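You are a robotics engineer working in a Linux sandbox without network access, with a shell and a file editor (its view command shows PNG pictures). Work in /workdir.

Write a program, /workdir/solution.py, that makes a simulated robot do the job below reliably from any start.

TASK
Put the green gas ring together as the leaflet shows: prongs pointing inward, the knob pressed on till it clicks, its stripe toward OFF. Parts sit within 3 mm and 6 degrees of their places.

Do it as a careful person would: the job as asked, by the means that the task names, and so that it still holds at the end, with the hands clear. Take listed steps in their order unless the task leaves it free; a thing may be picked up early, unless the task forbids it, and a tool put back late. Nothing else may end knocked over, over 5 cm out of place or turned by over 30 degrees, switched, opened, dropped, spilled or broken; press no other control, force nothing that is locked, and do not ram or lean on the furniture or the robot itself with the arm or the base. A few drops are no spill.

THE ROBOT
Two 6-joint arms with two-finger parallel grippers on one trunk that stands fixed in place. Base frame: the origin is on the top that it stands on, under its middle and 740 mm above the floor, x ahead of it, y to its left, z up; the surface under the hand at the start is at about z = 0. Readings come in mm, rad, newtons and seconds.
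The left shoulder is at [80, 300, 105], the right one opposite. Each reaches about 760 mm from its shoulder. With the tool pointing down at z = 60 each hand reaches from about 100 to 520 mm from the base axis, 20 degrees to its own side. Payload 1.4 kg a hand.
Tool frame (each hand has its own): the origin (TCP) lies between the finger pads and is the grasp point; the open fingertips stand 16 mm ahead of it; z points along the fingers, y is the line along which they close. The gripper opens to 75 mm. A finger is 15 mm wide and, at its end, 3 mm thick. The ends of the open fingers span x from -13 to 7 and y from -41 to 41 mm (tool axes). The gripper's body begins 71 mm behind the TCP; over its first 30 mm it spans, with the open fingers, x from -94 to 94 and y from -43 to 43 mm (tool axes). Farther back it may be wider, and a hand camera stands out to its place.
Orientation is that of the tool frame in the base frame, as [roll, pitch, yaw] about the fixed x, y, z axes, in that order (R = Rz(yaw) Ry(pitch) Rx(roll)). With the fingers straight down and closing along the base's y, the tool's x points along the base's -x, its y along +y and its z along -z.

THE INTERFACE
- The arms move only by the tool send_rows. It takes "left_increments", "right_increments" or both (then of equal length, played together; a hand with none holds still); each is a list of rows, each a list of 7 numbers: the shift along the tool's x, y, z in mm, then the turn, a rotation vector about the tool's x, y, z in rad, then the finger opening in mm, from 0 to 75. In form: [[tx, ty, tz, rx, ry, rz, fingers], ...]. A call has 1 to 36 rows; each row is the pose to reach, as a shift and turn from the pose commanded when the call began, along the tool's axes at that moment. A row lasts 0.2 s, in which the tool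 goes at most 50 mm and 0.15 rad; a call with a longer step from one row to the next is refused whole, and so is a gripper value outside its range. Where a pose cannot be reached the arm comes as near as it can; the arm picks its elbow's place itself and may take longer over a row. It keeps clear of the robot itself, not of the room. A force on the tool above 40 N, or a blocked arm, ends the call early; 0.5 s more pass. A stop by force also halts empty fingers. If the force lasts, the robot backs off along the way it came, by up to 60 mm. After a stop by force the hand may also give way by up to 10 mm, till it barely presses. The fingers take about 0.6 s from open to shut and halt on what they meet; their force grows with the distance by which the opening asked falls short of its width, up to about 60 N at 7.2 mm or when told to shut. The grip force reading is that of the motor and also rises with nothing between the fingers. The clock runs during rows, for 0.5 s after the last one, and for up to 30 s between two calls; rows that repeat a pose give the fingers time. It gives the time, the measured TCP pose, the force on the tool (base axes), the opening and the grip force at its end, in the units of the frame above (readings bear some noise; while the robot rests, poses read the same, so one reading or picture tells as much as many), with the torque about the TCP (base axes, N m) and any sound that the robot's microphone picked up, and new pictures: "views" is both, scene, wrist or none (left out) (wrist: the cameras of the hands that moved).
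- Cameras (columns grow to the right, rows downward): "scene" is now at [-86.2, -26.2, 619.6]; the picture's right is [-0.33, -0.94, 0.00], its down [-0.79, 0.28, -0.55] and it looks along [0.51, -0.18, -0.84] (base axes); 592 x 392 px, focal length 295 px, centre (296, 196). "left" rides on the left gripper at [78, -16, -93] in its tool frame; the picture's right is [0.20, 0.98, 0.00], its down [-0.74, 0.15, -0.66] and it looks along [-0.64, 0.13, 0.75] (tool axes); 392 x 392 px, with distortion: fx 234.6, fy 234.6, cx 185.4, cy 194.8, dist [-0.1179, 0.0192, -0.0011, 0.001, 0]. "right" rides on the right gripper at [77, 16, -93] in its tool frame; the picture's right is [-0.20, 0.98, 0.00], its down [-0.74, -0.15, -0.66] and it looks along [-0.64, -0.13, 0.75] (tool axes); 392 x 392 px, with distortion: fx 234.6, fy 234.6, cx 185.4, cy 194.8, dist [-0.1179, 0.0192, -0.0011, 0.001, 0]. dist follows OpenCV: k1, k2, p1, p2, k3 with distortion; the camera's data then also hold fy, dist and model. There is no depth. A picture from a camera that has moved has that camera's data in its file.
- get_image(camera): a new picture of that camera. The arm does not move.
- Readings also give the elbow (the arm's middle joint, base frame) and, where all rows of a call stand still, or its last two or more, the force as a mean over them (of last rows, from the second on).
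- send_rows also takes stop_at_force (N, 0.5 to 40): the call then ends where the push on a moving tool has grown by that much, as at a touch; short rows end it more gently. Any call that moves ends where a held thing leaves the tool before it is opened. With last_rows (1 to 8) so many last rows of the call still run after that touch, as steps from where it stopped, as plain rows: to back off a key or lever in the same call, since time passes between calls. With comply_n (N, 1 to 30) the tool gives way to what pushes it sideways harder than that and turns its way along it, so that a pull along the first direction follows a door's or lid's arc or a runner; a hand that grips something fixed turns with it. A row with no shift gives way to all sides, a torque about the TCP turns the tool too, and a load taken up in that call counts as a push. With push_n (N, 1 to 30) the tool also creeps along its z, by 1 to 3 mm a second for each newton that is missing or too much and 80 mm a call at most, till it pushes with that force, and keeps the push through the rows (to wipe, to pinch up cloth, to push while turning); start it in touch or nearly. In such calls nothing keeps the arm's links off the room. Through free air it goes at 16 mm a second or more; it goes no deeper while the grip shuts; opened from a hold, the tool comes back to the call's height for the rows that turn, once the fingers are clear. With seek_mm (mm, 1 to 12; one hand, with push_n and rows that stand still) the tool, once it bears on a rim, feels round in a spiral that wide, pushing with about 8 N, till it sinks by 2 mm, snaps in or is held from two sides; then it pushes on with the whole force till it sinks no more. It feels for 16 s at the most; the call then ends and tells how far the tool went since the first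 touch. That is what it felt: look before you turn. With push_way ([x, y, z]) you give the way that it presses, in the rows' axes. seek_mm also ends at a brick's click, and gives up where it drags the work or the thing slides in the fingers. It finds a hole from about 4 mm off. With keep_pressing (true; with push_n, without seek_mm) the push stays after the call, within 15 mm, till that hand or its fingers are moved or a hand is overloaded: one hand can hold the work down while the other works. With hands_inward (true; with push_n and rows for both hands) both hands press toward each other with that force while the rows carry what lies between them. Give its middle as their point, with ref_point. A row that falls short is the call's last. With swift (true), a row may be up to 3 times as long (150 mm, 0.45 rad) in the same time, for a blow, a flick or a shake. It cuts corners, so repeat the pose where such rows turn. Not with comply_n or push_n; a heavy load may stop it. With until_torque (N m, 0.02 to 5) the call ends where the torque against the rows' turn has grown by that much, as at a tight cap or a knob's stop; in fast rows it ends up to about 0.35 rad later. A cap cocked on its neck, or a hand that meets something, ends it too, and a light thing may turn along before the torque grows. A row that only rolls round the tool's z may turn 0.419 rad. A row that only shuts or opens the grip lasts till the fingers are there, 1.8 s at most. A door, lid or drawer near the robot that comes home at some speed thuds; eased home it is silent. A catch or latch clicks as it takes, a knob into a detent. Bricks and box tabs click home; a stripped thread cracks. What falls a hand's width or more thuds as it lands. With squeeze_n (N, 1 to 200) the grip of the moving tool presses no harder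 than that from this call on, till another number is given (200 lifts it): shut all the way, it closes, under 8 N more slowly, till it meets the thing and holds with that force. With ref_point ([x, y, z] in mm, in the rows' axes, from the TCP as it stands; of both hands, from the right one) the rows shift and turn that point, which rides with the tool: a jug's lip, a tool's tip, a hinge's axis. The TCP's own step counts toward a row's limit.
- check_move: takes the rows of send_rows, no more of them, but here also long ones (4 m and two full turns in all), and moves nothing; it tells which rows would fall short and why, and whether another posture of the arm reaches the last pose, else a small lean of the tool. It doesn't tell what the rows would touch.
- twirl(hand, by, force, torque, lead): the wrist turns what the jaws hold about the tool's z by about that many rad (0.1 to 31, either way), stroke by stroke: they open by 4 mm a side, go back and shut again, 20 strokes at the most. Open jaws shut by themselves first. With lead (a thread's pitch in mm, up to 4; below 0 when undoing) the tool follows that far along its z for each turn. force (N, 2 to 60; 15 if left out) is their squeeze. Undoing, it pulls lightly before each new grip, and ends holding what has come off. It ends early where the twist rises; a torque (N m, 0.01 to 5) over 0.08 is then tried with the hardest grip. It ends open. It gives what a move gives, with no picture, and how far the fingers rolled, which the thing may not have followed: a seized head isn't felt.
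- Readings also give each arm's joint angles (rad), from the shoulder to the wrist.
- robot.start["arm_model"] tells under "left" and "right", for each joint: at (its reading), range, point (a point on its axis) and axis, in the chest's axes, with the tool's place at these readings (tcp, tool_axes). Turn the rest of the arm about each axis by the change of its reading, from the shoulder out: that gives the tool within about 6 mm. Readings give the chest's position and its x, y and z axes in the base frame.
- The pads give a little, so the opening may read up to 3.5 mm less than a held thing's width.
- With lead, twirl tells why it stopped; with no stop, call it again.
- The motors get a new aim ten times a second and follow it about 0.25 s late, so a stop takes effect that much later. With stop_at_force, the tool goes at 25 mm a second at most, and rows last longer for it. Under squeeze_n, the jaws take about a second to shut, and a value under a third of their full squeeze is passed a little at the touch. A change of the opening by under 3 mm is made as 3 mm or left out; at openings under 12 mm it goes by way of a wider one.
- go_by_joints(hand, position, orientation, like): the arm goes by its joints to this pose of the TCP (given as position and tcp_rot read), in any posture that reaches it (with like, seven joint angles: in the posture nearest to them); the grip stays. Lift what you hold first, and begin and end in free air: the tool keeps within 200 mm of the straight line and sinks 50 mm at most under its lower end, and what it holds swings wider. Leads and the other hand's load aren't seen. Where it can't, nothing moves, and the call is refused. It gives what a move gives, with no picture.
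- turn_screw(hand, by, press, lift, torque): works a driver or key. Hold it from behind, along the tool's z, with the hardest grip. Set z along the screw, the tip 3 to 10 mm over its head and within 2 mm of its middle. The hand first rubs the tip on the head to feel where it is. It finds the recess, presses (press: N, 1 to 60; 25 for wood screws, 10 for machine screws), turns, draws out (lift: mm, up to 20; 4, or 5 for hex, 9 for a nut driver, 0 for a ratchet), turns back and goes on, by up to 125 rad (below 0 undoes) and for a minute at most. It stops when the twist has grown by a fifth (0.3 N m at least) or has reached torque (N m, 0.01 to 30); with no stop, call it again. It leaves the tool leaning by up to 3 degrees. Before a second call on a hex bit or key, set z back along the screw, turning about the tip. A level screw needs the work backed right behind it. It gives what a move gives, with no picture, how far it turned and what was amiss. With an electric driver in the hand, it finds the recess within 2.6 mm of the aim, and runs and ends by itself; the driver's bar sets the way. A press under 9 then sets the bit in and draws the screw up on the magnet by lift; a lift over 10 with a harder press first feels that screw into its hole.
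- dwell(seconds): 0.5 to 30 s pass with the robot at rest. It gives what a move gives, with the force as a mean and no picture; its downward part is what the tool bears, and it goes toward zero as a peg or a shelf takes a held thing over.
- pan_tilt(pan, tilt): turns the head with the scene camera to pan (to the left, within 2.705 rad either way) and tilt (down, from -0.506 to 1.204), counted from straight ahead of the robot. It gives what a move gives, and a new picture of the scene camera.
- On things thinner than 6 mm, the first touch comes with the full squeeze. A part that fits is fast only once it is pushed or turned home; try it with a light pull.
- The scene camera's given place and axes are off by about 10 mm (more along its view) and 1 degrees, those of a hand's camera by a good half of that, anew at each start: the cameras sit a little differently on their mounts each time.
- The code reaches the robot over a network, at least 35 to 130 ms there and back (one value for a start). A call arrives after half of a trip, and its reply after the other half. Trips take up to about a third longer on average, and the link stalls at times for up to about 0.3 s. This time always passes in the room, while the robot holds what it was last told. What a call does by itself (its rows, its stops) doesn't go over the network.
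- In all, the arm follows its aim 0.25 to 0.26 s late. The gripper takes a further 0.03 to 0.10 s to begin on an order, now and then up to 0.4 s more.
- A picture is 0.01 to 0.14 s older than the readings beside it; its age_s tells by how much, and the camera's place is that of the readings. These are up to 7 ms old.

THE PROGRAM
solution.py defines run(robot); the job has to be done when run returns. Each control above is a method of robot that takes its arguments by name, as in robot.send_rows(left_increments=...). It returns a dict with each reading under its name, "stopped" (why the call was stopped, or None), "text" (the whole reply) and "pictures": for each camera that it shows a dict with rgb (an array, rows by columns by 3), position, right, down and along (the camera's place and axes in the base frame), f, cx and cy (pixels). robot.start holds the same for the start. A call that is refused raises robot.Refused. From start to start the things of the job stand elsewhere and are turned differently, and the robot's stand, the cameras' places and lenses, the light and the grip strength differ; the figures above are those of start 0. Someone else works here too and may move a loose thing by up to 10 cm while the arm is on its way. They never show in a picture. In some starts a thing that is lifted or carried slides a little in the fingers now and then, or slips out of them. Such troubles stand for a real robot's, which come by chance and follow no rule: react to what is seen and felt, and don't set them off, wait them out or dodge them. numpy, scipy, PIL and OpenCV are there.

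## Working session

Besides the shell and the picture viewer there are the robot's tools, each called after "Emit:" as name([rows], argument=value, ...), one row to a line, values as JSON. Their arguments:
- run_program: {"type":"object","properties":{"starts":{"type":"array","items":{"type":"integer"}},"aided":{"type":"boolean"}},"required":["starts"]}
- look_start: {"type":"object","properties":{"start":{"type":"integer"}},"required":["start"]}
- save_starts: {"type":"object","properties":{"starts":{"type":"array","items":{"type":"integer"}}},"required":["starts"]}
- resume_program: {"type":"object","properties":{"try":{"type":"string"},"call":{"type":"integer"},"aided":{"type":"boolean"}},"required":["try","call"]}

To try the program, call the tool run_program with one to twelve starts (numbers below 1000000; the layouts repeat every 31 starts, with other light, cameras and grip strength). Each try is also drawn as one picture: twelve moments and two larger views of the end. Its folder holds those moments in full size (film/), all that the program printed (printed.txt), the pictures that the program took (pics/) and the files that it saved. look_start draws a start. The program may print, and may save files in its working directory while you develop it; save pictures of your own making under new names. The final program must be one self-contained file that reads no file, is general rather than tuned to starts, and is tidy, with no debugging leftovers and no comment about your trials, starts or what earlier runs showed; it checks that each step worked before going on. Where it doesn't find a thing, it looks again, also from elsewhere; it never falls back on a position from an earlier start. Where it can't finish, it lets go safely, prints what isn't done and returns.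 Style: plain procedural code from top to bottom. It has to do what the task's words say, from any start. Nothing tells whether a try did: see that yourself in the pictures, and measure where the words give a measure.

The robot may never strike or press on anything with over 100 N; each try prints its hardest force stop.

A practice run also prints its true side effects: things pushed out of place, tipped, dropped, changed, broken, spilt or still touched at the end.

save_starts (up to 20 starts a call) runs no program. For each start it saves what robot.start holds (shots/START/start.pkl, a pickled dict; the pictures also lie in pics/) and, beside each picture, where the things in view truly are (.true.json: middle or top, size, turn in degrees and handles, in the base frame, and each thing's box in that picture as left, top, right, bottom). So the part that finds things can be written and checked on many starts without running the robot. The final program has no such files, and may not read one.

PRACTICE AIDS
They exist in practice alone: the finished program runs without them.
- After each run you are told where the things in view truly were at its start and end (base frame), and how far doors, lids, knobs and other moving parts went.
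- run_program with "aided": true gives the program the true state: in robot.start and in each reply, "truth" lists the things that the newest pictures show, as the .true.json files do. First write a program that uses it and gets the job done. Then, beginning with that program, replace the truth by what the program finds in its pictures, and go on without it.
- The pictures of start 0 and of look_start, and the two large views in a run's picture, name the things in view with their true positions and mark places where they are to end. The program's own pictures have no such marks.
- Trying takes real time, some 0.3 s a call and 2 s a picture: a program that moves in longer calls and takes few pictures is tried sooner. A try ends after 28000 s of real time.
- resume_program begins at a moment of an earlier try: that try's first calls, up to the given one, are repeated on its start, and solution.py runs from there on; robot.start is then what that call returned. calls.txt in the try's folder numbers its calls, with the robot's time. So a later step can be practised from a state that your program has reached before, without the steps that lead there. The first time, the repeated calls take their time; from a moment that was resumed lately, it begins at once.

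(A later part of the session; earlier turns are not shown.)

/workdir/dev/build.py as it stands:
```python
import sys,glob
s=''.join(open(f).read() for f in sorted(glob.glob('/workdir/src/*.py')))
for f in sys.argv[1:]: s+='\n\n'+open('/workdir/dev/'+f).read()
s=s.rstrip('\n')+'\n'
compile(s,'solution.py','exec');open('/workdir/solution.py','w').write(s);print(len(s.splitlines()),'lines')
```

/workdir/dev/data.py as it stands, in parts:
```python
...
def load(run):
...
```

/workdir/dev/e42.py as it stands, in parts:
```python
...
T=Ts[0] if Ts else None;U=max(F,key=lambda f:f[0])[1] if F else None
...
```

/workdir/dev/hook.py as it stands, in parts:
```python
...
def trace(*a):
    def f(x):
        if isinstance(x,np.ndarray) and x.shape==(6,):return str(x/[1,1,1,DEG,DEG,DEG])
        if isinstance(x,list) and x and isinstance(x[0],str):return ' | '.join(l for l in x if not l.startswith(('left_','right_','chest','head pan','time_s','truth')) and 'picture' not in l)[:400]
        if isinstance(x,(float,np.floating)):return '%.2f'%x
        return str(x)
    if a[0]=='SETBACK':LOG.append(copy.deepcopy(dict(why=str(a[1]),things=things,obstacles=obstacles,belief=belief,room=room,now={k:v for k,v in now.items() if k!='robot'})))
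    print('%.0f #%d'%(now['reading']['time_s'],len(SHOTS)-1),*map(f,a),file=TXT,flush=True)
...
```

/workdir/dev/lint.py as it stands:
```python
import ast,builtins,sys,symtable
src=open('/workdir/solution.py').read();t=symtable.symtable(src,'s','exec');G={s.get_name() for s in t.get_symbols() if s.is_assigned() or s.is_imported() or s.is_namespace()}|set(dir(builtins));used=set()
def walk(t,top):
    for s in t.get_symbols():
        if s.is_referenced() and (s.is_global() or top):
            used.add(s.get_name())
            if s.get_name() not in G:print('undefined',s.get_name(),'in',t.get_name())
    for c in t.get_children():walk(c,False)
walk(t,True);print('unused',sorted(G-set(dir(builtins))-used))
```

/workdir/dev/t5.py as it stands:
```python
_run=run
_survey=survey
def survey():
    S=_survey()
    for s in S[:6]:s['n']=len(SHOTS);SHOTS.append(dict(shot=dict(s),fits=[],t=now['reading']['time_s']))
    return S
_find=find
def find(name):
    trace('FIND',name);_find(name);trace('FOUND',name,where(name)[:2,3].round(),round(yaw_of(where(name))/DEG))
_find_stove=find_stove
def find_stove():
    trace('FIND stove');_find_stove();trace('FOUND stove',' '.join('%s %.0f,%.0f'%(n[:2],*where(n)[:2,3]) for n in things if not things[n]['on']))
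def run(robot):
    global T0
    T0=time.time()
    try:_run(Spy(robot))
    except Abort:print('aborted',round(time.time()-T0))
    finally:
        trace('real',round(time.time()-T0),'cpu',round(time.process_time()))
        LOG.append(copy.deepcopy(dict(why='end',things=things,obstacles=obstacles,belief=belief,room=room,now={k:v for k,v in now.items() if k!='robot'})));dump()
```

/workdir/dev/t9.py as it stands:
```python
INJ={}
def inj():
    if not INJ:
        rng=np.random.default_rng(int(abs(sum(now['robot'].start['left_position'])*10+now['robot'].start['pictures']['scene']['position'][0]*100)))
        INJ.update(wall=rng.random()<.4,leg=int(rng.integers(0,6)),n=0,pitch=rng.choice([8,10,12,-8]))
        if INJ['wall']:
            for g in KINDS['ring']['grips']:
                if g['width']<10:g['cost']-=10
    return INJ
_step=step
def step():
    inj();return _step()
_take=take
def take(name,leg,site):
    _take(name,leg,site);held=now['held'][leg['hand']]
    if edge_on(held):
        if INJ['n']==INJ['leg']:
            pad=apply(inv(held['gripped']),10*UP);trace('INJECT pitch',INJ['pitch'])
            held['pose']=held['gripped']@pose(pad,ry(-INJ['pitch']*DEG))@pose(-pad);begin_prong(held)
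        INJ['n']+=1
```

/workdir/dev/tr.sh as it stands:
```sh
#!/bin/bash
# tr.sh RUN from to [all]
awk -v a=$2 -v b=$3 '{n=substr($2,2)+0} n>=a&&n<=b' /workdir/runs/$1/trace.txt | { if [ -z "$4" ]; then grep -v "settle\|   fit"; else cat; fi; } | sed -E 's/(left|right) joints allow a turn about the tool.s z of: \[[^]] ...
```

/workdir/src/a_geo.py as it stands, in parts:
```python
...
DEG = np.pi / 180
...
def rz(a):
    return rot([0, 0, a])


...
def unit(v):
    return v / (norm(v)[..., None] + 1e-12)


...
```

```bash
cd /workdir/dev; cat > t10.py <<'E'
CAP=2400;MAXSET=8
def plan_drops(rng):
    r=rng.random()
    if r<.33:
        inj()['leg']=99;return {'prong':[int(rng.integers(0,4))]}
    return {}
E
sed -i 's/wall=rng.random()<.4,leg=int(rng.integers(0,6))/wall=rng.random()<.15,leg=int(rng.integers(0,4))/; s/\[8,10,12,-8\]/[8,12,16,-8]/' t9.py; python3 build.py hook.py t5.py t8.py t9.py t10.py; python3 lint.py
```

```text
2467 lines
unused []
```

Emit:
run_program(starts=[217,218,230,232,233,236,240,242,244,245,246,247], aided=true)

```text
start 217: the program ran to its end; ended at 1354 s after 639 calls; force stops 0; side effects: none; picture: runs/033_start217/film.png
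truly, at the start (base frame, mm): gas ring body middle [309.0, -187.0, 37.0], turned -96.0 degrees; enamel drip dish middle [394.0, 136.0, 10.0], turned -27.0 degrees; burner head middle [80.0, -64.0, 16.0], turned 1.0 degrees; brass flame ring middle [250.0, 65.0, 7.0], turned -77.0 degrees; burner cap middle [49.0, -499.0, 8.0], turned -176.0 degrees; iron pot prong middle [347.0, -394.0, 44.0], turned 154.0 degrees; iron pot prong middle [329.0, -430.0, 44.0], turned 154.0 degrees; iron pot prong middle [312.0, -466.0, 44.0], turned 154.0 degrees; iron pot prong middle [294.0, -502.0, 44.0], turned 154.0 degrees; gas ring knob middle [428.0, -455.0, 14.0], turned -112.0 degrees; rubber buffer middle [197.0, -655.0, 8.0], turned 90.0 degrees; rubber buffer middle [197.0, -720.0, 8.0], turned 90.0 degrees; drain plate middle [275.0, -685.0, 6.0], turned -90.0 degrees; wooden plunger middle [370.0, -685.0, 29.0], turned -90.0 degrees; support rack middle [303.0, -439.0, 12.0], turned -116.0 degrees; tofu press base middle [255.0, -885.0, 67.0], turned -90.0 degrees
truly, at the end (base frame, mm): gas ring body middle [309.0, -187.0, 37.0], turned -96.0 degrees; enamel drip dish middle [318.0, -188.0, 66.0], turned -34.0 degrees; burner head middle [318.0, -187.0, 77.0], turned -42.0 degrees; brass flame ring middle [318.0, -187.0, 93.0], turned -154.0 degrees; burner cap middle [319.0, -187.0, 102.0], turned -63.0 degrees; iron pot prong middle [371.0, -145.0, 90.0], turned 39.0 degrees; iron pot prong middle [360.0, -241.0, 90.0], turned -51.0 degrees; iron pot prong middle [275.0, -135.0, 90.0], turned 129.0 degrees; iron pot prong middle [264.0, -230.0, 90.0], turned -141.0 degrees; gas ring knob middle [206.0, -175.0, 73.0], turned -95.0 degrees; bean cup middle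 [170.0, 560.0, 21.0], turned -84.0 degrees; omelette cup middle [175.0, 655.0, 21.0], turned -99.0 degrees; rubber buffer middle [197.0, -720.0, 8.0], turned 90.0 degrees; drain plate middle [275.0, -685.0, 6.0], turned -90.0 degrees; wooden plunger middle [370.0, -685.0, 29.0], turned -90.0 degrees
The gas ring is put together.

start 218: the program ran to its end; ended at 853 s after 361 calls; force stops 0; side effects: none; picture: runs/033_start218/film.png
truly, at the start (base frame, mm): gas ring body middle [327.0, 528.0, 37.0], turned -89.0 degrees; enamel drip dish middle [315.0, 819.0, 10.0], turned -108.0 degrees; burner head middle [77.0, 610.0, 16.0], turned 156.0 degrees; brass flame ring middle [101.0, 763.0, 7.0], turned -13.0 degrees; burner cap middle [241.0, 231.0, 8.0], turned -26.0 degrees; iron pot prong middle [379.0, 329.0, 44.0], turned -166.0 degrees; iron pot prong middle [388.0, 290.0, 44.0], turned -166.0 degrees; iron pot prong middle [398.0, 251.0, 44.0], turned -166.0 degrees; iron pot prong middle [407.0, 212.0, 44.0], turned -166.0 degrees; gas ring knob middle [231.0, 343.0, 14.0], turned -137.0 degrees; support rack middle [373.0, 265.0, 12.0], turned -76.0 degrees; long side board middle [335.0, -352.0, 40.0], turned -180.0 degrees; long side board middle [335.0, -394.0, 40.0], turned -180.0 degrees; long board rack middle [335.0, -373.0, 10.0], turned -90.0 degrees; press bar middle [380.0, -185.0, 7.0], turned -90.0 degrees; leaflet middle [569.0, -185.0, 133.0], turned -90.0 degrees
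truly, at the end (base frame, mm): gas ring body middle [327.0, 528.0, 37.0], turned -89.0 degrees; enamel drip dish middle [336.0, 529.0, 66.0], turned -177.0 degrees; iron pot prong middle [379.0, 326.0, 44.0], turned -168.0 degrees; iron pot prong middle [388.0, 290.0, 44.0], turned -166.0 degrees; iron pot prong middle [419.0, 374.0, 3.0], turned 98.0 degrees; iron pot prong middle [407.0, 212.0, 44.0], turned -166.0 degrees; gas ring knob middle [231.0, 343.0, 14.0], turned -137.0 degrees; support rack middle [373.0, 265.0, 12.0], turned -76.0 degrees; leaflet middle [594.0, 515.0, 133.0], turned -92.0 degrees; wooden plunger middle [370.0, 15.0, 29.0], turned -90.0 degrees; drain plate middle [275.0, 15.0, 6.0], turned -90.0 degrees; rubber buffer middle [197.0, 45.0, 8.0], turned 90.0 degrees
aborted 1496

start 230: the program ran to its end; ended at 1303 s after 671 calls; force stops 0; side effects: none; picture: runs/033_start230/film.png
truly, at the start (base frame, mm): gas ring body middle [337.0, 111.0, 37.0], turned -84.0 degrees; enamel drip dish middle [382.0, 331.0, 10.0], turned -106.0 degrees; burner head middle [242.0, 337.0, 16.0], turned 88.0 degrees; brass flame ring middle [125.0, 427.0, 7.0], turned 58.0 degrees; burner cap middle [121.0, -52.0, 8.0], turned 27.0 degrees; iron pot prong middle [351.0, -60.0, 44.0], turned -163.0 degrees; iron pot prong middle [362.0, -98.0, 44.0], turned -163.0 degrees; iron pot prong middle [374.0, -137.0, 44.0], turned -163.0 degrees; iron pot prong middle [385.0, -175.0, 44.0], turned -163.0 degrees; gas ring knob middle [227.0, -225.0, 14.0], turned -107.0 degrees; wooden plunger middle [370.0, -385.0, 29.0], turned -90.0 degrees; drain plate middle [275.0, -385.0, 6.0], turned -90.0 degrees; support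 rack middle [349.0, -123.0, 12.0], turned -73.0 degrees; rubber buffer middle [197.0, -355.0, 8.0], turned 90.0 degrees; leaflet middle [616.0, 85.0, 133.0], turned -90.0 degrees; press bar middle [380.0, -585.0, 7.0], turned -90.0 degrees
truly, at the end (base frame, mm): gas ring body middle [337.0, 111.0, 37.0], turned -84.0 degrees; enamel drip dish middle [346.0, 112.0, 66.0], turned -170.0 degrees; burner head middle [346.0, 112.0, 77.0], turned 35.0 degrees; brass flame ring middle [346.0, 112.0, 93.0], turned 5.0 degrees; burner cap middle [346.0, 111.0, 102.0], turned 46.0 degrees; iron pot prong middle [388.0, 165.0, 90.0], turned 51.0 degrees; iron pot prong middle [398.0, 69.0, 90.0], turned -39.0 degrees; iron pot prong middle [293.0, 154.0, 90.0], turned 141.0 degrees; iron pot prong middle [303.0, 59.0, 90.0], turned -129.0 degrees; gas ring knob middle [234.0, 100.0, 73.0], turned -83.0 degrees; tofu press base middle [255.0, -585.0, 67.0], turned -90.0 degrees; tomato cup middle [175.0, 765.0, 21.0], turned -76.0 degrees; long side board middle [335.0, -752.0, 40.0], turned -180.0 degrees; press bar middle [380.0, -585.0, 7.0], turned -90.0 degrees; long side board middle [335.0, -794.0, 40.0], turned -180.0 degrees; drain plate middle [275.0, -385.0, 6.0], turned -90.0 degrees
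The gas ring is put together.

start 232: the program ran to its end; ended at 1005 s after 467 calls; force stops 0; side effects: none; picture: runs/033_start232/film.png
truly, at the start (base frame, mm): gas ring body middle [322.0, 422.0, 37.0], turned -97.0 degrees; enamel drip dish middle [389.0, 679.0, 10.0], turned -4.0 degrees; burner head middle [118.0, 585.0, 16.0], turned -137.0 degrees; brass flame ring middle [224.0, 701.0, 7.0], turned 122.0 degrees; burner cap middle [89.0, 155.0, 8.0], turned -109.0 degrees; iron pot prong middle [306.0, 216.0, 44.0], turned 142.0 degrees; iron pot prong middle [281.0, 185.0, 44.0], turned 142.0 degrees; iron pot prong middle [256.0, 153.0, 44.0], turned 142.0 degrees; iron pot prong middle [232.0, 122.0, 44.0], turned 142.0 degrees; gas ring knob middle [414.0, 257.0, 14.0], turned 72.0 degrees; press bar middle [380.0, -285.0, 7.0], turned -90.0 degrees; leaflet middle [569.0, -285.0, 133.0], turned -90.0 degrees; tofu press base middle [255.0, -285.0, 67.0], turned -90.0 degrees; long side board middle [335.0, -452.0, 40.0], turned -180.0 degrees; support rack middle [253.0, 181.0, 12.0], turned -128.0 degrees; long board rack middle [335.0, -473.0, 10.0], turned -90.0 degrees
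truly, at the end (base frame, mm): gas ring body middle [330.0, 490.0, 37.0], turned -98.0 degrees; enamel drip dish middle [338.0, 490.0, 66.0], turned -96.0 degrees; burner head middle [338.0, 489.0, 77.0], turned 179.0 degrees; brass flame ring middle [338.0, 489.0, 93.0], turned 125.0 degrees; burner cap middle [338.0, 490.0, 102.0], turned -56.0 degrees; iron pot prong middle [380.0, 435.0, 90.0], turned -53.0 degrees; iron pot prong middle [284.0, 448.0, 90.0], turned -143.0 degrees; iron pot prong middle [297.0, 543.0, 90.0], turned 127.0 degrees; iron pot prong middle [392.0, 530.0, 90.0], turned 37.0 degrees; gas ring knob middle [227.0, 504.0, 73.0], turned -98.0 degrees; tofu press base middle [255.0, -285.0, 67.0], turned -90.0 degrees
The gas ring is put together.

start 233: the program ran to its end; ended at 773 s after 394 calls; force stops 0; side effects: none; picture: runs/033_start233/film.png
truly, at the start (base frame, mm): gas ring body middle [300.0, 387.0, 37.0], turned -89.0 degrees; enamel drip dish middle [325.0, 693.0, 10.0], turned 103.0 degrees; burner head middle [110.0, 582.0, 16.0], turned 89.0 degrees; brass flame ring middle [193.0, 548.0, 7.0], turned 85.0 degrees; burner cap middle [414.0, 28.0, 8.0], turned 79.0 degrees; iron pot prong middle [271.0, 205.0, 44.0], turned 158.0 degrees; iron pot prong middle [256.0, 168.0, 44.0], turned 158.0 degrees; iron pot prong middle [241.0, 131.0, 44.0], turned 158.0 degrees; iron pot prong middle [226.0, 94.0, 44.0], turned 158.0 degrees; gas ring knob middle [519.0, 211.0, 14.0], turned -7.0 degrees; press bar middle [380.0, -285.0, 7.0], turned -90.0 degrees; leaflet middle [569.0, -285.0, 133.0], turned -90.0 degrees; tofu press base middle [255.0, -285.0, 67.0], turned -90.0 degrees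; long side board middle [335.0, -452.0, 40.0], turned -180.0 degrees; long board rack middle [335.0, -473.0, 10.0], turned -90.0 degrees; long side board middle [335.0, -494.0, 40.0], turned -180.0 degrees
truly, at the end (base frame, mm): gas ring body middle [300.0, 387.0, 37.0], turned -89.0 degrees; enamel drip dish middle [307.0, 388.0, 66.0], turned -3.0 degrees; burner head middle [307.0, 387.0, 77.0], turned 5.0 degrees; brass flame ring middle [307.0, 387.0, 93.0], turned 74.0 degrees; burner cap middle [307.0, 387.0, 102.0], turned 91.0 degrees; iron pot prong middle [261.0, 339.0, 90.0], turned -134.0 degrees; iron pot prong middle [259.0, 435.0, 90.0], turned 136.0 degrees; iron pot prong middle [357.0, 340.0, 90.0], turned -44.0 degrees; iron pot prong middle [355.0, 437.0, 90.0], turned 46.0 degrees; gas ring knob middle [196.0, 385.0, 73.0], turned -89.0 degrees; tofu press base middle [255.0, -285.0, 67.0], turned -90.0 degrees
The gas ring is put together.

start 236: the program ran to its end; ended at 824 s after 428 calls; force stops 0; side effects: none; picture: runs/033_start236/film.png
truly, at the start (base frame, mm): gas ring body middle [312.0, 405.0, 37.0], turned -90.0 degrees; enamel drip dish middle [308.0, 676.0, 10.0], turned 151.0 degrees; burner head middle [122.0, 451.0, 16.0], turned 139.0 degrees; brass flame ring middle [83.0, 656.0, 7.0], turned 61.0 degrees; burner cap middle [395.0, 46.0, 8.0], turned 86.0 degrees; iron pot prong middle [320.0, 245.0, 44.0], turned 158.0 degrees; iron pot prong middle [305.0, 208.0, 44.0], turned 158.0 degrees; iron pot prong middle [290.0, 171.0, 44.0], turned 158.0 degrees; iron pot prong middle [275.0, 134.0, 44.0], turned 158.0 degrees; gas ring knob middle [180.0, 242.0, 14.0], turned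 165.0 degrees; press bar middle [380.0, -285.0, 7.0], turned -90.0 degrees; leaflet middle [569.0, -285.0, 133.0], turned -90.0 degrees; tofu press base middle [255.0, -285.0, 67.0], turned -90.0 degrees; support rack middle [279.0, 197.0, 12.0], turned -112.0 degrees; long side board middle [335.0, -452.0, 40.0], turned -180.0 degrees; leaflet middle [606.0, 307.0, 133.0], turned -88.0 degrees
truly, at the end (base frame, mm): gas ring body middle [346.0, 467.0, 37.0], turned -90.0 degrees; enamel drip dish middle [354.0, 468.0, 66.0], turned 128.0 degrees; burner head middle [354.0, 467.0, 77.0], turned 127.0 degrees; brass flame ring middle [355.0, 468.0, 93.0], turned 13.0 degrees; burner cap middle [355.0, 468.0, 102.0], turned 170.0 degrees; iron pot prong middle [307.0, 419.0, 90.0], turned -135.0 degrees; iron pot prong middle [306.0, 515.0, 90.0], turned 135.0 degrees; iron pot prong middle [403.0, 419.0, 90.0], turned -45.0 degrees; iron pot prong middle [403.0, 516.0, 90.0], turned 45.0 degrees; gas ring knob middle [242.0, 467.0, 73.0], turned -90.0 degrees; tofu press base middle [255.0, -285.0, 67.0], turned -90.0 degrees
The gas ring is put together.

start 240: the program ran to its end; ended at 743 s after 349 calls; force stops 0; side effects: none; picture: runs/033_start240/film.png
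truly, at the start (base frame, mm): gas ring body middle [338.0, 107.0, 37.0], turned -84.0 degrees; enamel drip dish middle [352.0, 353.0, 10.0], turned 148.0 degrees; burner head middle [143.0, 129.0, 16.0], turned -105.0 degrees; brass flame ring middle [111.0, 437.0, 7.0], turned -47.0 degrees; burner cap middle [185.0, -91.0, 8.0], turned -87.0 degrees; iron pot prong middle [343.0, -56.0, 44.0], turned -164.0 degrees; iron pot prong middle [354.0, -95.0, 44.0], turned -164.0 degrees; iron pot prong middle [365.0, -133.0, 44.0], turned -164.0 degrees; iron pot prong middle [376.0, -172.0, 44.0], turned -164.0 degrees; gas ring knob middle [206.0, -168.0, 14.0], turned 40.0 degrees; wooden plunger middle [370.0, -385.0, 29.0], turned -90.0 degrees; drain plate middle [275.0, -385.0, 6.0], turned -90.0 degrees; support rack middle [340.0, -119.0, 12.0], turned -74.0 degrees; rubber buffer middle [197.0, -355.0, 8.0], turned 90.0 degrees; leaflet middle [612.0, 103.0, 133.0], turned -92.0 degrees; press bar middle [380.0, -585.0, 7.0], turned -90.0 degrees
truly, at the end (base frame, mm): gas ring body middle [338.0, 107.0, 37.0], turned -84.0 degrees; enamel drip dish middle [347.0, 107.0, 66.0], turned 131.0 degrees; burner head middle [346.0, 108.0, 77.0], turned 93.0 degrees; brass flame ring middle [346.0, 109.0, 93.0], turned -64.0 degrees; burner cap middle [346.0, 109.0, 102.0], turned -33.0 degrees; iron pot prong middle [346.0, -54.0, 19.0], turned -163.0 degrees; iron pot prong middle [399.0, 64.0, 90.0], turned -39.0 degrees; iron pot prong middle [364.0, -133.0, 44.0], turned -163.0 degrees; iron pot prong middle [375.0, -171.0, 44.0], turned -163.0 degrees; gas ring knob middle [206.0, -168.0, 14.0], turned 40.0 degrees; tofu press base middle [255.0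, -585.0, 67.0], turned -90.0 degrees; tomato cup middle [175.0, 765.0, 21.0], turned -76.0 degrees; long side board middle [335.0, -752.0, 40.0], turned -180.0 degrees; press bar middle [380.0, -585.0, 7.0], turned -90.0 degrees; long side board middle [335.0, -794.0, 40.0], turned -180.0 degrees; long board rack middle [335.0, -773.0, 10.0], turned -90.0 degrees
Giving up: there is no room for the prong 0.
Not done: prong 0, prong 2, prong 3, knob

start 242: the program ran to its end; ended at 1286 s after 635 calls; force stops 0; side effects: none; picture: runs/033_start242/film.png
truly, at the start (base frame, mm): gas ring body middle [265.0, 369.0, 37.0], turned -86.0 degrees; enamel drip dish middle [312.0, 598.0, 10.0], turned -176.0 degrees; burner head middle [55.0, 469.0, 16.0], turned 31.0 degrees; brass flame ring middle [-19.0, 606.0, 7.0], turned -107.0 degrees; burner cap middle [28.0, 114.0, 8.0], turned 131.0 degrees; iron pot prong middle [398.0, 149.0, 44.0], turned 148.0 degrees; iron pot prong middle [377.0, 115.0, 44.0], turned 148.0 degrees; iron pot prong middle [355.0, 82.0, 44.0], turned 148.0 degrees; iron pot prong middle [334.0, 48.0, 44.0], turned 148.0 degrees; gas ring knob middle [197.0, 147.0, 14.0], turned 45.0 degrees; leaflet middle [519.0, -335.0, 133.0], turned -90.0 degrees; press bar middle [330.0, -335.0, 7.0], turned -90.0 degrees; leaflet middle [549.0, 355.0, 133.0], turned -90.0 degrees; wooden plunger middle [320.0, -135.0, 29.0], turned -90.0 degrees; support rack middle [349.0, 109.0, 12.0], turned -122.0 degrees; tofu press base middle [205.0, -335.0, 67.0], turned -90.0 degrees
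truly, at the end (base frame, mm): gas ring body middle [265.0, 369.0, 37.0], turned -86.0 degrees; enamel drip dish middle [274.0, 369.0, 66.0], turned 92.0 degrees; burner head middle [273.0, 369.0, 77.0], turned -26.0 degrees; brass flame ring middle [273.0, 369.0, 93.0], turned -151.0 degrees; burner cap middle [273.0, 369.0, 102.0], turned 15.0 degrees; iron pot prong middle [229.0, 318.0, 90.0], turned -131.0 degrees; iron pot prong middle [222.0, 414.0, 90.0], turned 139.0 degrees; iron pot prong middle [318.0, 421.0, 90.0], turned 49.0 degrees; iron pot prong middle [325.0, 325.0, 90.0], turned -41.0 degrees; gas ring knob middle [161.0, 362.0, 73.0], turned -88.0 degrees; tofu press base middle [205.0, -335.0, 67.0], turned -90.0 degrees; press bar middle [330.0, -335.0, 7.0], turned -90.0 degrees
The gas ring is put together.

start 244: the program ran to its end; ended at 1148 s after 547 calls; force stops 0; side effects: none; picture: runs/033_start244/film.png
truly, at the start (base frame, mm): gas ring body middle [321.0, 50.0, 37.0], turned -93.0 degrees; enamel drip dish middle [437.0, 299.0, 10.0], turned -176.0 degrees; burner head middle [248.0, 237.0, 16.0], turned 40.0 degrees; brass flame ring middle [82.0, 81.0, 7.0], turned 137.0 degrees; burner cap middle [198.0, -356.0, 8.0], turned -112.0 degrees; iron pot prong middle [365.0, -101.0, 44.0], turned 171.0 degrees; iron pot prong middle [359.0, -141.0, 44.0], turned 171.0 degrees; iron pot prong middle [353.0, -180.0, 44.0], turned 171.0 degrees; iron pot prong middle [347.0, -220.0, 44.0], turned 171.0 degrees; gas ring knob middle [435.0, -205.0, 14.0], turned -25.0 degrees; support rack middle [336.0, -157.0, 12.0], turned -99.0 degrees; wooden plunger middle [370.0, -485.0, 29.0], turned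 -90.0 degrees; drain plate middle [275.0, -485.0, 6.0], turned -90.0 degrees; rubber buffer middle [197.0, -520.0, 8.0], turned 90.0 degrees; leaflet middle [590.0, -14.0, 133.0], turned -95.0 degrees; press bar middle [380.0, -685.0, 7.0], turned -90.0 degrees
truly, at the end (base frame, mm): gas ring body middle [321.0, 50.0, 37.0], turned -93.0 degrees; enamel drip dish middle [330.0, 49.0, 66.0], turned 157.0 degrees; burner head middle [329.0, 50.0, 77.0], turned 38.0 degrees; brass flame ring middle [329.0, 49.0, 93.0], turned -142.0 degrees; burner cap middle [330.0, 48.0, 102.0], turned -7.0 degrees; iron pot prong middle [380.0, 96.0, 90.0], turned 42.0 degrees; iron pot prong middle [375.0, -1.0, 90.0], turned -48.0 degrees; iron pot prong middle [284.0, 100.0, 90.0], turned 132.0 degrees; iron pot prong middle [279.0, 4.0, 90.0], turned -138.0 degrees; gas ring knob middle [217.0, 56.0, 73.0], turned -92.0 degrees; tomato cup middle [175.0, 665.0, 21.0], turned -76.0 degrees; rubber buffer middle [197.0, -520.0, 8.0], turned 90.0 degrees; tofu press base middle [255.0, -685.0, 67.0], turned -90.0 degrees; rubber buffer middle [197.0, -455.0, 8.0], turned 90.0 degrees; drain plate middle [275.0, -485.0, 6.0], turned -90.0 degrees; bean cup middle [170.0, 760.0, 21.0], turned -84.0 degrees
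The gas ring is put together.

start 245: the program ran to its end; ended at 862 s after 434 calls; force stops 0; side effects: none; picture: runs/033_start245/film.png
truly, at the start (base frame, mm): gas ring body middle [301.0, 188.0, 37.0], turned -87.0 degrees; enamel drip dish middle [376.0, 414.0, 10.0], turned -86.0 degrees; burner head middle [165.0, 474.0, 16.0], turned 13.0 degrees; brass flame ring middle [34.0, 431.0, 7.0], turned 65.0 degrees; burner cap middle [187.0, -58.0, 8.0], turned 55.0 degrees; iron pot prong middle [340.0, 25.0, 44.0], turned 176.0 degrees; iron pot prong middle [337.0, -15.0, 44.0], turned 176.0 degrees; iron pot prong middle [335.0, -55.0, 44.0], turned 176.0 degrees; iron pot prong middle [332.0, -95.0, 44.0], turned 176.0 degrees; gas ring knob middle [230.0, 362.0, 14.0], turned -114.0 degrees; wooden plunger middle [370.0, -285.0, 29.0], turned -90.0 degrees; drain plate middle [275.0, -285.0, 6.0], turned -90.0 degrees; leaflet middle [593.0, 218.0, 133.0], turned -95.0 degrees; press bar middle [380.0, -485.0, 7.0], turned -90.0 degrees; rubber buffer middle [197.0, -320.0, 8.0], turned 90.0 degrees; rubber buffer middle [197.0, -255.0, 8.0], turned 90.0 degrees
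truly, at the end (base frame, mm): gas ring body middle [301.0, 188.0, 37.0], turned -87.0 degrees; enamel drip dish middle [309.0, 188.0, 66.0], turned -178.0 degrees; burner head middle [309.0, 188.0, 77.0], turned -67.0 degrees; brass flame ring middle [308.0, 188.0, 93.0], turned -65.0 degrees; burner cap middle [309.0, 188.0, 102.0], turned 130.0 degrees; iron pot prong middle [360.0, 142.0, 90.0], turned -42.0 degrees; iron pot prong middle [355.0, 238.0, 90.0], turned 48.0 degrees; iron pot prong middle [259.0, 234.0, 90.0], turned 138.0 degrees; iron pot prong middle [264.0, 138.0, 90.0], turned -132.0 degrees; gas ring knob middle [197.0, 183.0, 73.0], turned -88.0 degrees; tofu press base middle [255.0, -485.0, 67.0], turned -90.0 degrees; long side board middle [335.0, -652.0, 40.0], turned -180.0 degrees; long side board middle [335.0, -694.0, 40.0], turned -180.0 degrees; long board rack middle [335.0, -673.0, 10.0], turned -90.0 degrees; press bar middle [380.0, -485.0, 7.0], turned -90.0 degrees; rubber buffer middle [197.0, -320.0, 8.0], turned 90.0 degrees
The gas ring is put together.

start 246: the program ran to its end; ended at 1105 s after 569 calls; force stops 0; side effects: none; picture: runs/033_start246/film.png
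truly, at the start (base frame, mm): gas ring body middle [290.0, -189.0, 37.0], turned -77.0 degrees; enamel drip dish middle [330.0, 84.0, 10.0], turned 17.0 degrees; burner head middle [140.0, 22.0, 16.0], turned 61.0 degrees; brass flame ring middle [137.0, 137.0, 7.0], turned 56.0 degrees; burner cap middle [67.0, -490.0, 8.0], turned -76.0 degrees; iron pot prong middle [339.0, -354.0, 44.0], turned 178.0 degrees; iron pot prong middle [338.0, -394.0, 44.0], turned 178.0 degrees; iron pot prong middle [337.0, -434.0, 44.0], turned 178.0 degrees; iron pot prong middle [336.0, -474.0, 44.0], turned 178.0 degrees; gas ring knob middle [438.0, -503.0, 14.0], turned 55.0 degrees; rubber buffer middle [197.0, -655.0, 8.0], turned 90.0 degrees; rubber buffer middle [197.0, -720.0, 8.0], turned 90.0 degrees; drain plate middle [275.0, -685.0, 6.0], turned -90.0 degrees; wooden plunger middle [370.0, -685.0, 29.0], turned -90.0 degrees; support rack middle [318.0, -413.0, 12.0], turned -92.0 degrees; tofu press base middle [255.0, -885.0, 67.0], turned -90.0 degrees
truly, at the end (base frame, mm): gas ring body middle [290.0, -189.0, 37.0], turned -77.0 degrees; enamel drip dish middle [298.0, -187.0, 66.0], turned -66.0 degrees; burner head middle [298.0, -187.0, 77.0], turned 50.0 degrees; brass flame ring middle [298.0, -187.0, 93.0], turned 43.0 degrees; burner cap middle [298.0, -187.0, 102.0], turned 33.0 degrees; iron pot prong middle [339.0, -355.0, 44.0], turned 178.0 degrees; iron pot prong middle [338.0, -395.0, 44.0], turned 178.0 degrees; iron pot prong middle [309.0, -339.0, 14.0], turned 83.0 degrees; iron pot prong middle [334.0, -130.0, 90.0], turned 58.0 degrees; gas ring knob middle [438.0, -503.0, 14.0], turned 55.0 degrees; support rack middle [317.0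, -414.0, 12.0], turned -92.0 degrees; bean cup middle [170.0, 560.0, 21.0], turned -84.0 degrees; omelette cup middle [175.0, 655.0, 21.0], turned -99.0 degrees; leaflet middle [593.0, -192.0, 133.0], turned -96.0 degrees
aborted 1700

start 247: the program ran to its end; ended at 1318 s after 647 calls; force stops 0; side effects: none; picture: runs/033_start247/film.png
truly, at the start (base frame, mm): gas ring body middle [262.0, 55.0, 37.0], turned -90.0 degrees; enamel drip dish middle [268.0, 273.0, 10.0], turned 166.0 degrees; burner head middle [158.0, 455.0, 16.0], turned -28.0 degrees; brass flame ring middle [-2.0, 134.0, 7.0], turned 157.0 degrees; burner cap middle [297.0, -336.0, 8.0], turned 83.0 degrees; iron pot prong middle [391.0, -121.0, 44.0], turned 159.0 degrees; iron pot prong middle [377.0, -159.0, 44.0], turned 159.0 degrees; iron pot prong middle [363.0, -196.0, 44.0], turned 159.0 degrees; iron pot prong middle [348.0, -234.0, 44.0], turned 159.0 degrees; gas ring knob middle [233.0, -140.0, 14.0], turned 29.0 degrees; support rack middle [351.0, -170.0, 12.0], turned -111.0 degrees; wooden plunger middle [320.0, -435.0, 29.0], turned -90.0 degrees; leaflet middle [544.0, 138.0, 133.0], turned -96.0 degrees; drain plate middle [225.0, -435.0, 6.0], turned -90.0 degrees; rubber buffer middle [147.0, -470.0, 8.0], turned 90.0 degrees; leaflet middle [519.0, -635.0, 133.0], turned -90.0 degrees
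truly, at the end (base frame, mm): gas ring body middle [262.0, 55.0, 37.0], turned -90.0 degrees; enamel drip dish middle [271.0, 55.0, 66.0], turned -169.0 degrees; burner head middle [270.0, 55.0, 77.0], turned -162.0 degrees; brass flame ring middle [270.0, 55.0, 93.0], turned 13.0 degrees; burner cap middle [270.0, 55.0, 102.0], turned -113.0 degrees; iron pot prong middle [222.0, 103.0, 90.0], turned 135.0 degrees; iron pot prong middle [222.0, 7.0, 90.0], turned -135.0 degrees; iron pot prong middle [318.0, 6.0, 90.0], turned -45.0 degrees; iron pot prong middle [318.0, 103.0, 90.0], turned 45.0 degrees; gas ring knob middle [158.0, 55.0, 73.0], turned -89.0 degrees; tofu press base middle [205.0, -635.0, 67.0], turned -90.0 degrees; tomato cup middle [125.0, 715.0, 21.0], turned -76.0 degrees; press bar middle [330.0, -635.0, 7.0], turned -90.0 degrees; long side board middle [285.0, -802.0, 40.0], turned -180.0 degrees; bean cup middle [120.0, 810.0, 21.0], turned -84.0 degrees; long side board middle [285.0, -844.0, 40.0], turned -180.0 degrees
The gas ring is put together.
```

```bash
cd /workdir; python3 dev/sum.py 033
```

```text
033_start217 1354s  |diR8 2 |heR34 12#44 13#47 12#50 14#53 14#57 12#61 <#61 the head does not go into its place> |heR16 1 |riR8 1 |caR8 -1 |prR0d INJ12 felt#96(17/21) 11#99 felt#99(-0/0) 10#105 <#105 the prong 0 does not go into its place> |prR23d~r felt#117(9/2) 14#120* |prR0d -0 |prR8d 0 |prR0d 0 |prR0d 1 |prR8d felt#161(7/6) 1 |knR8 snap#172 0
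033_start218 853s  |diL0 3 |heL8 1 |riL16 3 |caL8 -1 |prL0d INJ2 <#84 injected drop> <#87 lost sight of the prong 2>******
033_start230 1303s  |diL8 2 |heL8 1 |riL0 1 |caL8 -0 |prR23d 1 |prL16d -1 |prL0d INJ0 <#86 injected drop> |prL8d 0 |prR8d~r 0 |prL16d 1 |prR16d 15#129 felt#129(-0/-0) 15#132 <#132 the prong 3 does not go into its place> |prR16d~r 0 |prR16d felt#157(-1/17) 0 |knR16 snap#168 0
033_start232 1005s  |diL8 <#27 lost sight of the stove> Fst#27 2 |heL8 -0 |riL16 2 |caL8 -0 |prL-10d -0 |prL16d -1 |prL-10d INJ8 9#93 felt#93(-0/3) 10#96 10#98 16#100 felt#100(5/1) sw#101(5) 2 |prL0d 1 |prL8d 1 |knL0 snap#127 0
033_start233 773s  |diL8 2 |heL8 0 |riL0 -0 |caL0 -0 |prL8d INJ16 felt#63(-0/5) sw#64(18) 1 |prL8d -1 |prL-19d 1 |prL8d 1 |prL8d 2 |knL34e snap#109 0
033_start236 824s  <#11 lost sight of the stove> |diL0 3 |heL0 -0 |riL8 1 |caL-10 -1 |prL-10d 1 |prL23d 1 |prL-10d 1 |prL0d INJ-8 felt#99(0/18) sw#101(-7) -0 |prL8d 2 |knL8 snap#119 0
033_start240 743s  |diL8 3 |heL0 0 |riL8 3 |caL16 1 |prR16d 1 |prL16d 0 |prR16d INJ12 <#84 no way to carry the prong 0> felt#85(0/8) 11#88 felt#88(-1/-0) 11#91 <#91 the prong 0 does not go into its place>
033_start242 1286s  |diL8 2 |heL0 -0 |riL8 1 |caL16 -0 |prL8d 1 |prL0d 17#75 felt#75(4/-0) 0 |prL8d thud#84 INJ3 <#84 injected drop> |prL53~t S#93(2mm,6d) <#93 no way to carry the prong 3> |prL53~t |prL90~t <#112 stopped in row 4 (left hand): the held thing left the tool; the comman> <#112 the left arm was stopped: stopped in row 4 (left hand): the held thing> |prL53~t |prL8d 15#134 felt#134(1/-1) 13#137 -0 |prL8d 2 |prL16d 1 |knL8e snap#164 0
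033_start244 1148s  |diL8 2 <#33 lost sight of the head> Fhe#33 |heL0 2 |riL29 2 |caR16 1 |prR16d 1 |prL23d 1 |prR16d INJ16 <#87 no way to carry the prong 0> felt#88(1/7) sw#89(16) 0 |prR16d 1 |prL-19d -1 |prL46 1 |prR16d 1 |knR8 snap#135 0
033_start245 862s  |diL8 2 |heL8 0 |riL0 -1 |caL8 -1 |prL8d INJ8 felt#69(2/9) sw#72(8) 1 |prL8d -1 |prL0d 1 |prL16d 1 |prR23d 2 |knL8 snap#115 0
033_start246 1105s  |diR8 2 |heR0 <#38 stopped in row 4 (right hand): the held thing left the tool; the comma> <#38 the right arm was stopped: stopped in row 4 (right hand): the held thi> Fhe#38 |heR8 2 |riR0 0 |caR8 -0 |prR8d felt#73(12/10) 1 |prR8d -1 |prR8d 2 |prR8d INJ2 <#98 injected drop> <#113 lost sight of the prong 2>*****
033_start247 1318s  |diL8 2 <#36 lost sight of the head> Fhe#36 |heL8 2 |riL0 0 |caR16 <#61 stopped in row 6 (right hand): the held thing left the tool; the comma> <#61 the right arm was stopped: stopped in row 6 (right hand): the held thi> Fca#61 |caR16 -0 |prR16d felt#77(10/10) sw#80(12) sw#82(10) sw#83(-7) felt#84(7/-0) 16#88 <#88 the prong 2 does not go into its place> |prR60 INJ-8 <#97 no way to carry the prong 2> |prR60 felt#108(5/7) 0#110 |prL16d 0 |prR16d 1 |prL8d -2 |prL29d 1 |prR16d 1 |knR8 snap#164 0
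```

```bash
cd /workdir/dev; W=170 ./tr.sh 033_start218 83 93 | grep -v measured; echo;  W=170 ./tr.sh 033_start246 97 119 | grep -v measured; echo; W=150 ./tr.sh 033_start240 83 99
```

```text
601 #83 grip prong 2 [ 0.41  0.99 -1.01 -0.12  0.99  0.04]
606 #84    true [-19.5 -19.7  11.1] [  6.2 -18.7   0.1] 2 -166.00 5.40
606 #84    prong -1.41 0.13 0.47 True
613 #84 INJECT prong 2 0.55 [389. 366. 192.]
613 #84 SETBACK injected drop
628 #87   outlined 1836 [2.71 2.63 2.48 2.47 2.4 ]
628 #87 PRONG at [411.4 391.5   0.8] 90 [ 0.01 -1.   -0.01] ([419.0, 374.0, 3.0], 90)
628 #87 SETBACK lost sight of the prong 2
670 #90   outlined 2508 [2.94 2.87 2.85 2.82 2.82]
670 #90 PRONG at [410.9 392.    1.5] 91 [ 0.01 -1.   -0.01] ([419.0, 374.0, 3.0], 90)
670 #90 SETBACK lost sight of the prong 2
711 #93   outlined 2131 [1.97 1.96 1.96 1.95 1.94]
711 #93 PRONG at [409.1 391.5   1.8] 91 [ 0.01 -1.   -0.01] ([419.0, 374.0, 3.0], 90)
711 #93 SETBACK lost sight of the prong 2

661 #97 grip prong 2 [-0.2  -0.78  0.09  0.08  0.47 -0.1 ]
666 #98    true [23.7 -7.1 11.7] [10.3  1.8 -2.1] 1 148.00 5.30
666 #98    prong 0.36 0.27 0.56 True
674 #98 INJECT prong 2 0.48 [ 255. -201.  201.]
674 #98 SETBACK injected drop
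688 #101   outlined 387 [0.54 0.53 0.53 0.52 0.51]
703 #104   outlined 2716 [3.11 3.09 3.07 2.99 2.97]
719 #107   outlined 2259 [2.69 2.66 2.63 2.58 2.58]
735 #110   outlined 2157 [2.55 2.52 2.5  2.47 2.46]
748 #113   outlined 3216 [2.56 2.55 2.53 2.53 2.52]
748 #113 PRONG at [ 295.2 -347.7   14.7] 88 [0.35 0.94 0.04] ([309.0, -339.0, 14.0], 90)
748 #113 SETBACK lost sight of the prong 2
786 #116   outlined 3283 [2.69 2.68 2.67 2.67 2.63]
798 #119   outlined 3259 [2.71 2.67 2.66 2.65 2.65]

638 #83 grip prong 0 [ 0.03  0.08  0.55  0.21  0.86 -0.14]
644 #84    true [-15.5   0.5  19.6] [-1.6  0.1 -0.4] 2 -164.00 5.50
644 #84    prong -0.82 0.20 -0.01 True
644 #84 INJECT pitch 12
644 #84 SETBACK no way to carry the prong 0
648 #85    true [-16.3   0.6  19.8] [-2.1  0.  -4.1] 11 -164.00 5.50
648 #85    prong 7.99 -0.46 0.25 False
648 #85 align prong 0 [ 1.33 -0.57 63.13 -0.19 -0.28 -0.38]
656 #85 press [2.0, 2.2, 4.4]
657 #85 FELT 0.32 7.99
659 #86    true [-17.4  -0.2  19.9] [-0.9 -0.5 -3.7] 12 -163.00 5.50
659 #86    swing -7.10 -3.46 [-1.  0. 13.]
659 #86    prong -0.07 0.11 -0.11 True
659 #86 align prong 0 [-7.78  1.92 16.57 -0.27  0.15 -0.02]
663 #87    true [-16.6   0.5  19.8] [-2.  -0.  -3.9] 12 -163.00 5.50
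663 #87    swing -7.40 -2.68 [-0.5  1.  12.5]
663 #87    prong -0.04 0.07 -0.06 True
663 #87 align prong 0 [-0.58  0.72 31.85  0.06  0.04  0.04]
668 #88    true [-17.1  -1.   20.2] [-1.  -1.4 -4.2] 12 -163.00 5.50
668 #88    swing -5.82 -1.27 [-0.5  1.  12.5]
668 #88    prong -0.15 0.09 -0.07 True
668 #88 align prong 0 [-0.43 -0.84 18.97 -0.14  0.14  0.01]
673 #88 sink prong 0 [ 0.04  0.23 11.06  0.23 -0.34  0.1 ]
678 #88 sink prong 0 [ 1.43  1.16 10.87  0.49 -1.1   0.07]
678 #88 after prong 0 [ 1.43  1.16 10.87  0.49 -1.1   0.07]
691 #88 press [3.8, 3.3, 4.6]
692 #88 FELT -0.65 -0.15
694 #89    true [-16.7  -0.9  19.3] [-1.4 -1.4 -3.9] 12 -163.00 5.50
694 #89    swing -6.82 -3.65 [ 0.  0. 13.]
694 #89    prong 0.28 -0.02 -0.03 True
694 #89 align prong 0 [-8.31  2.49 17.51 -0.07  0.25  0.18]
698 #90    true [-16.8  -0.9  19.4] [-1.3 -1.3 -3.7] 12 -163.00 5.50
698 #90    swing -7.05 -2.22 [ 0.5  1.  12.5]
698 #90    prong -0.09 -0.03 -0.01 True
698 #90 align prong 0 [-0.56  0.22 33.93  0.1  -0.33 -0.18]
703 #91    true [-17.4  -0.9  19.8] [-0.7 -1.1 -4.5] 12 -163.00 5.50
703 #91    swing -6.62 -1.69 [ 0.5  1.  12.5]
703 #91    prong -0.11 0.03 -0.05 True
703 #91 align prong 0 [-0.08  0.05 18.31 -0.13 -0.04  0.06]
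708 #91 sink prong 0 [ 1.25 -0.15 11.9  -0.03 -0.45 -0.27]
713 #91 sink prong 0 [ 2.62  0.48 11.3   0.59 -0.88  0.14]
713 #91 after prong 0 [ 2.62  0.48 11.3   0.59 -0.88  0.14]
719 #91 SETBACK the prong 0 does not go into its place
730 #91 press [1.7, 1.5, 1.2]
734 #91 press [1.3, 0.9, 3.7]
743 #91 real 1154 cpu 124
```

```bash
cd /workdir; python3 - <<'E'
import glob,re
for d in sorted(glob.glob('runs/02[0-9]*')+glob.glob('runs/03*')):
    try:L=open(d+'/trace.txt').read().split('\n')
    except:continue
    leg=None;n=0;ev=[];inj=False
    for l in L:
        w=l.split()
        if len(w)<3:continue
        if w[2]=='LEG':leg=w[3];n+=1;inj=False;t0=int(w[0])
        if w[2]=='INJECT':inj=True
        if inj:continue
        if w[2]=='SETBACK' and ('left the' in l):ev.append('DROP %s%d@%s(+%d)'%(leg,n,w[0],int(w[0])-t0))
        if w[2]=='FELT' and float(w[3])>4:ev.append('slid%d:%.0f'%(n,float(w[3])))
        if w[2]=='SLID':
            v=[float(x) for x in re.findall(r'\[(.*?)\]',l)[-1].split()]
            if sum(x*x for x in v[:3])>16:ev.append('S%s%d'%(leg[:2],n))
    if ev:print(d[5:],n,*ev)
E
ls -d runs/02[0-9]* runs/03* | wc -l
```

```text
021_start26 7 Sdi1
021_start3 6 Spr6
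022_start34 6 Spr6 Spr6 Spr6 Spr6 Spr6 Spr6 Spr6 Spr6 Spr6
022_start47 6 Spr6 Spr6 DROP prong6@4788(+4182)
022_start48 9 Spr9 Spr9 Spr9
022_start49 12 Skn11
025_start34 10 DROP dish1@194(+25)
025_start48 11 Sdi1
025_start65 3 Sdi1 DROP head2@292(+28) DROP head3@327(+21)
026_start34 5 DROP prong5@1192(+28)
027_start14 11 slid7:6
027_start15 10 slid9:6
027_start6 5 DROP prong5@528(+23)
027_start65 13 slid11:8
027_start79 11 Spr10 Spr10
028_start100 2 She2
028_start115 11 Sdi1 DROP ring3@334(+36)
028_start97 12 Sdi1 slid8:18 slid10:34 slid10:4 slid11:29 slid12:28
030_start134 11 Sdi1 Sdi1 Sdi1
030_start137 10 Sdi1
030_start149 14 DROP prong8@643(+18) slid12:7
030_start152 8 Sdi1 DROP ring3@402(+18)
031_start157 11 slid7:5
031_start159 12 Sdi1
031_start173 12 slid5:6 slid6:7
031_start177 11 She3 slid8:8
031_start179 10 DROP ring3@334(+14)
031_start181 12 slid9:9 slid10:6
032_start191 9 Sca4 slid5:23
032_start192 11 DROP ring3@353(+27) slid9:5 slid10:15
032_start193 12 slid12:11
032_start196 12 Sdi1
032_start200 12 slid5:6
032_start204 8 slid8:22
032_start206 10 slid8:8 slid10:42
033_start217 13 slid7:9 slid12:7
033_start242 15 DROP prong10@856(+30)
033_start246 9 DROP head2@257(+16) slid6:12
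033_start247 14 DROP cap4@425(+21) slid6:10 slid6:7 slid8:5
113
```

```bash
cd /workdir/dev; export OMP_NUM_THREADS=1 OPENBLAS_NUM_THREADS=1; cat > q63.py <<'E'
exec(open('v0.py').read())
import sys,re
for run in sys.argv[1:]:
    D=pickle.load(open(f'/workdir/runs/{run}/log.pkl','rb'));S=D['shots'];L=open(f'/workdir/runs/{run}/trace.txt').read().split('\n')
    print(run)
    for l in L:
        w=l.split()
        if len(w)>3 and w[2] in('align','after') and w[3]=='head':
            n=int(w[1][1:]);s=S[n];T={t['name']:t for t in s['truth']};v=np.array(re.findall(r'\[(.*?)\]',l)[-1].split(),float)
            if v[2]>20:continue
            st=T['gas ring body'];yaw=(st['yaw']+90)*DEG;c=np.array(st['centre'])+rz(yaw)@[8.3,0,0]
            d=np.array(T['burner head']['centre'])-c;tl=s['tool'];R=(tl@s['held']['pose'])[:3,:3]
            fx=unit(tl[:3,0]*[1,1,0]);fy=tl[:3,1];b=R@v[:3]
            print(w[1],w[2],'true along/across %.1f %.1f z %.1f'%(d@fx,d@fy,T['burner head']['centre'][2]-77),'believed %.1f %.1f %.1f'%(b@fx,b@fy,v[2]),'dish',(np.array(T['enamel drip dish']['centre'])-c)[:2].round(1),T['enamel drip dish']['centre'][2],T['burner head']['tilt'])
E
python3 q63.py 033_start217 032_start186 033_start230 033_start232
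```

```text
033_start217
#43 align true along/across -1.7 0.2 z 14.0 believed 0.9 -0.1 15.2 dish [ 0.7 -0.1] 66.0 0
#44 after true along/across -0.8 0.2 z 11.0 believed 1.6 0.6 12.3 dish [ 0.7 -0.1] 66.0 1
#46 align true along/across -2.7 0.5 z 16.0 believed -0.9 0.3 16.8 dish [ 0.7 -0.1] 66.0 1
#47 after true along/across -1.7 0.8 z 11.0 believed 1.1 0.6 13.0 dish [ 0.7 -0.1] 66.0 1
#49 align true along/across -2.9 -0.8 z 15.0 believed -0.8 -0.5 16.2 dish [ 0.7 -0.1] 66.0 1
#50 after true along/across -1.7 0.8 z 11.0 believed 1.6 0.2 12.5 dish [ 0.7 -0.1] 66.0 1
#52 align true along/across -2.7 0.4 z 15.0 believed -0.2 0.3 16.2 dish [ 0.7 -0.1] 66.0 1
#53 after true along/across -7.5 3.4 z 12.0 believed -5.2 2.8 13.6 dish [ 0.7 -0.1] 66.0 2
#56 align true along/across -1.7 0.0 z 14.0 believed 0.9 -0.3 16.0 dish [ 0.7 -0.1] 66.0 1
#57 after true along/across -8.7 1.5 z 13.0 believed -6.1 0.9 13.6 dish [ 0.7 -0.1] 66.0 2
#60 align true along/across -3.6 1.4 z 17.0 believed -0.8 0.9 18.6 dish [ 0.7 -0.1] 66.0 0
#61 after true along/across -0.7 1.0 z 10.0 believed 2.5 0.2 12.2 dish [ 0.7 -0.1] 66.0 1
#69 align true along/across -1.2 -1.3 z 15.0 believed -0.1 -0.9 16.6 dish [ 0.7 -0.1] 66.0 0
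#70 after true along/across -0.0 -1.0 z 0.0 believed 0.8 0.1 1.2 dish [ 0.7 -0.1] 66.0 0
032_start186
#44 align true along/across -0.9 -1.3 z 15.0 believed 1.3 -0.7 16.6 dish [ 0.7 -0.1] 66.0 0
#45 after true along/across -1.6 1.2 z 11.0 believed 1.7 1.5 12.0 dish [ 0.7 -0.1] 66.0 1
#47 align true along/across -0.8 -0.5 z 15.0 believed 1.0 0.3 16.6 dish [ 0.7 -0.1] 66.0 1
#48 after true along/across -0.8 0.0 z 10.0 believed 3.3 1.2 11.0 dish [ 0.7 -0.1] 66.0 1
#50 align true along/across -1.6 1.0 z 15.0 believed 2.2 1.6 17.0 dish [ 0.7 -0.1] 66.0 1
#51 align true along/across -3.8 -1.2 z 15.0 believed 0.3 0.1 16.0 dish [ 0.7 -0.1] 66.0 0
#52 after true along/across -7.0 -1.2 z 13.0 believed -3.2 -0.8 14.0 dish [ 0.7 -0.1] 66.0 2
#54 align true along/across -2.9 -1.0 z 16.0 believed 1.5 -0.4 17.8 dish [ 0.7 -0.1] 66.0 0
#55 align true along/across -4.8 -0.9 z 16.0 believed -1.0 -0.0 17.1 dish [ 0.7 -0.1] 66.0 1
#56 after true along/across -8.5 3.1 z 13.0 believed -4.6 3.8 14.1 dish [ 0.7 -0.1] 66.0 2
#59 align true along/across -2.7 -0.0 z 16.0 believed 0.9 0.9 17.4 dish [ 0.7 -0.1] 66.0 0
#60 after true along/across -8.8 0.2 z 13.0 believed -4.7 0.4 14.1 dish [ 0.7 -0.1] 66.0 2
#63 align true along/across -2.9 -1.0 z 16.0 believed 1.2 -0.5 17.1 dish [ 0.7 -0.1] 66.0 0
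#64 after true along/across -1.7 -0.4 z 11.0 believed 2.1 0.7 12.3 dish [ 0.7 -0.1] 66.0 1
#74 align true along/across -2.0 -0.4 z 15.0 believed -0.4 0.1 14.9 dish [ 0.7 -0.1] 66.0 1
#75 after true along/across -0.8 0.0 z 0.0 believed 1.2 0.7 0.2 dish [ 0.7 -0.1] 66.0 1
033_start230
#41 align true along/across -0.8 -0.5 z 14.0 believed -0.1 -0.1 15.6 dish [0.7 0.1] 66.0 1
#42 after true along/across 0.2 -0.5 z 0.0 believed 0.8 0.2 0.8 dish [0.7 0.1] 66.0 0
033_start232
#49 align true along/across -0.0 -0.1 z 16.0 believed 0.9 -0.3 16.4 dish [-0.2  1.2] 66.0 0
#50 after true along/across -0.0 0.0 z 0.0 believed 0.7 -0.4 -0.1 dish [-0.2  1.2] 66.0 1
```

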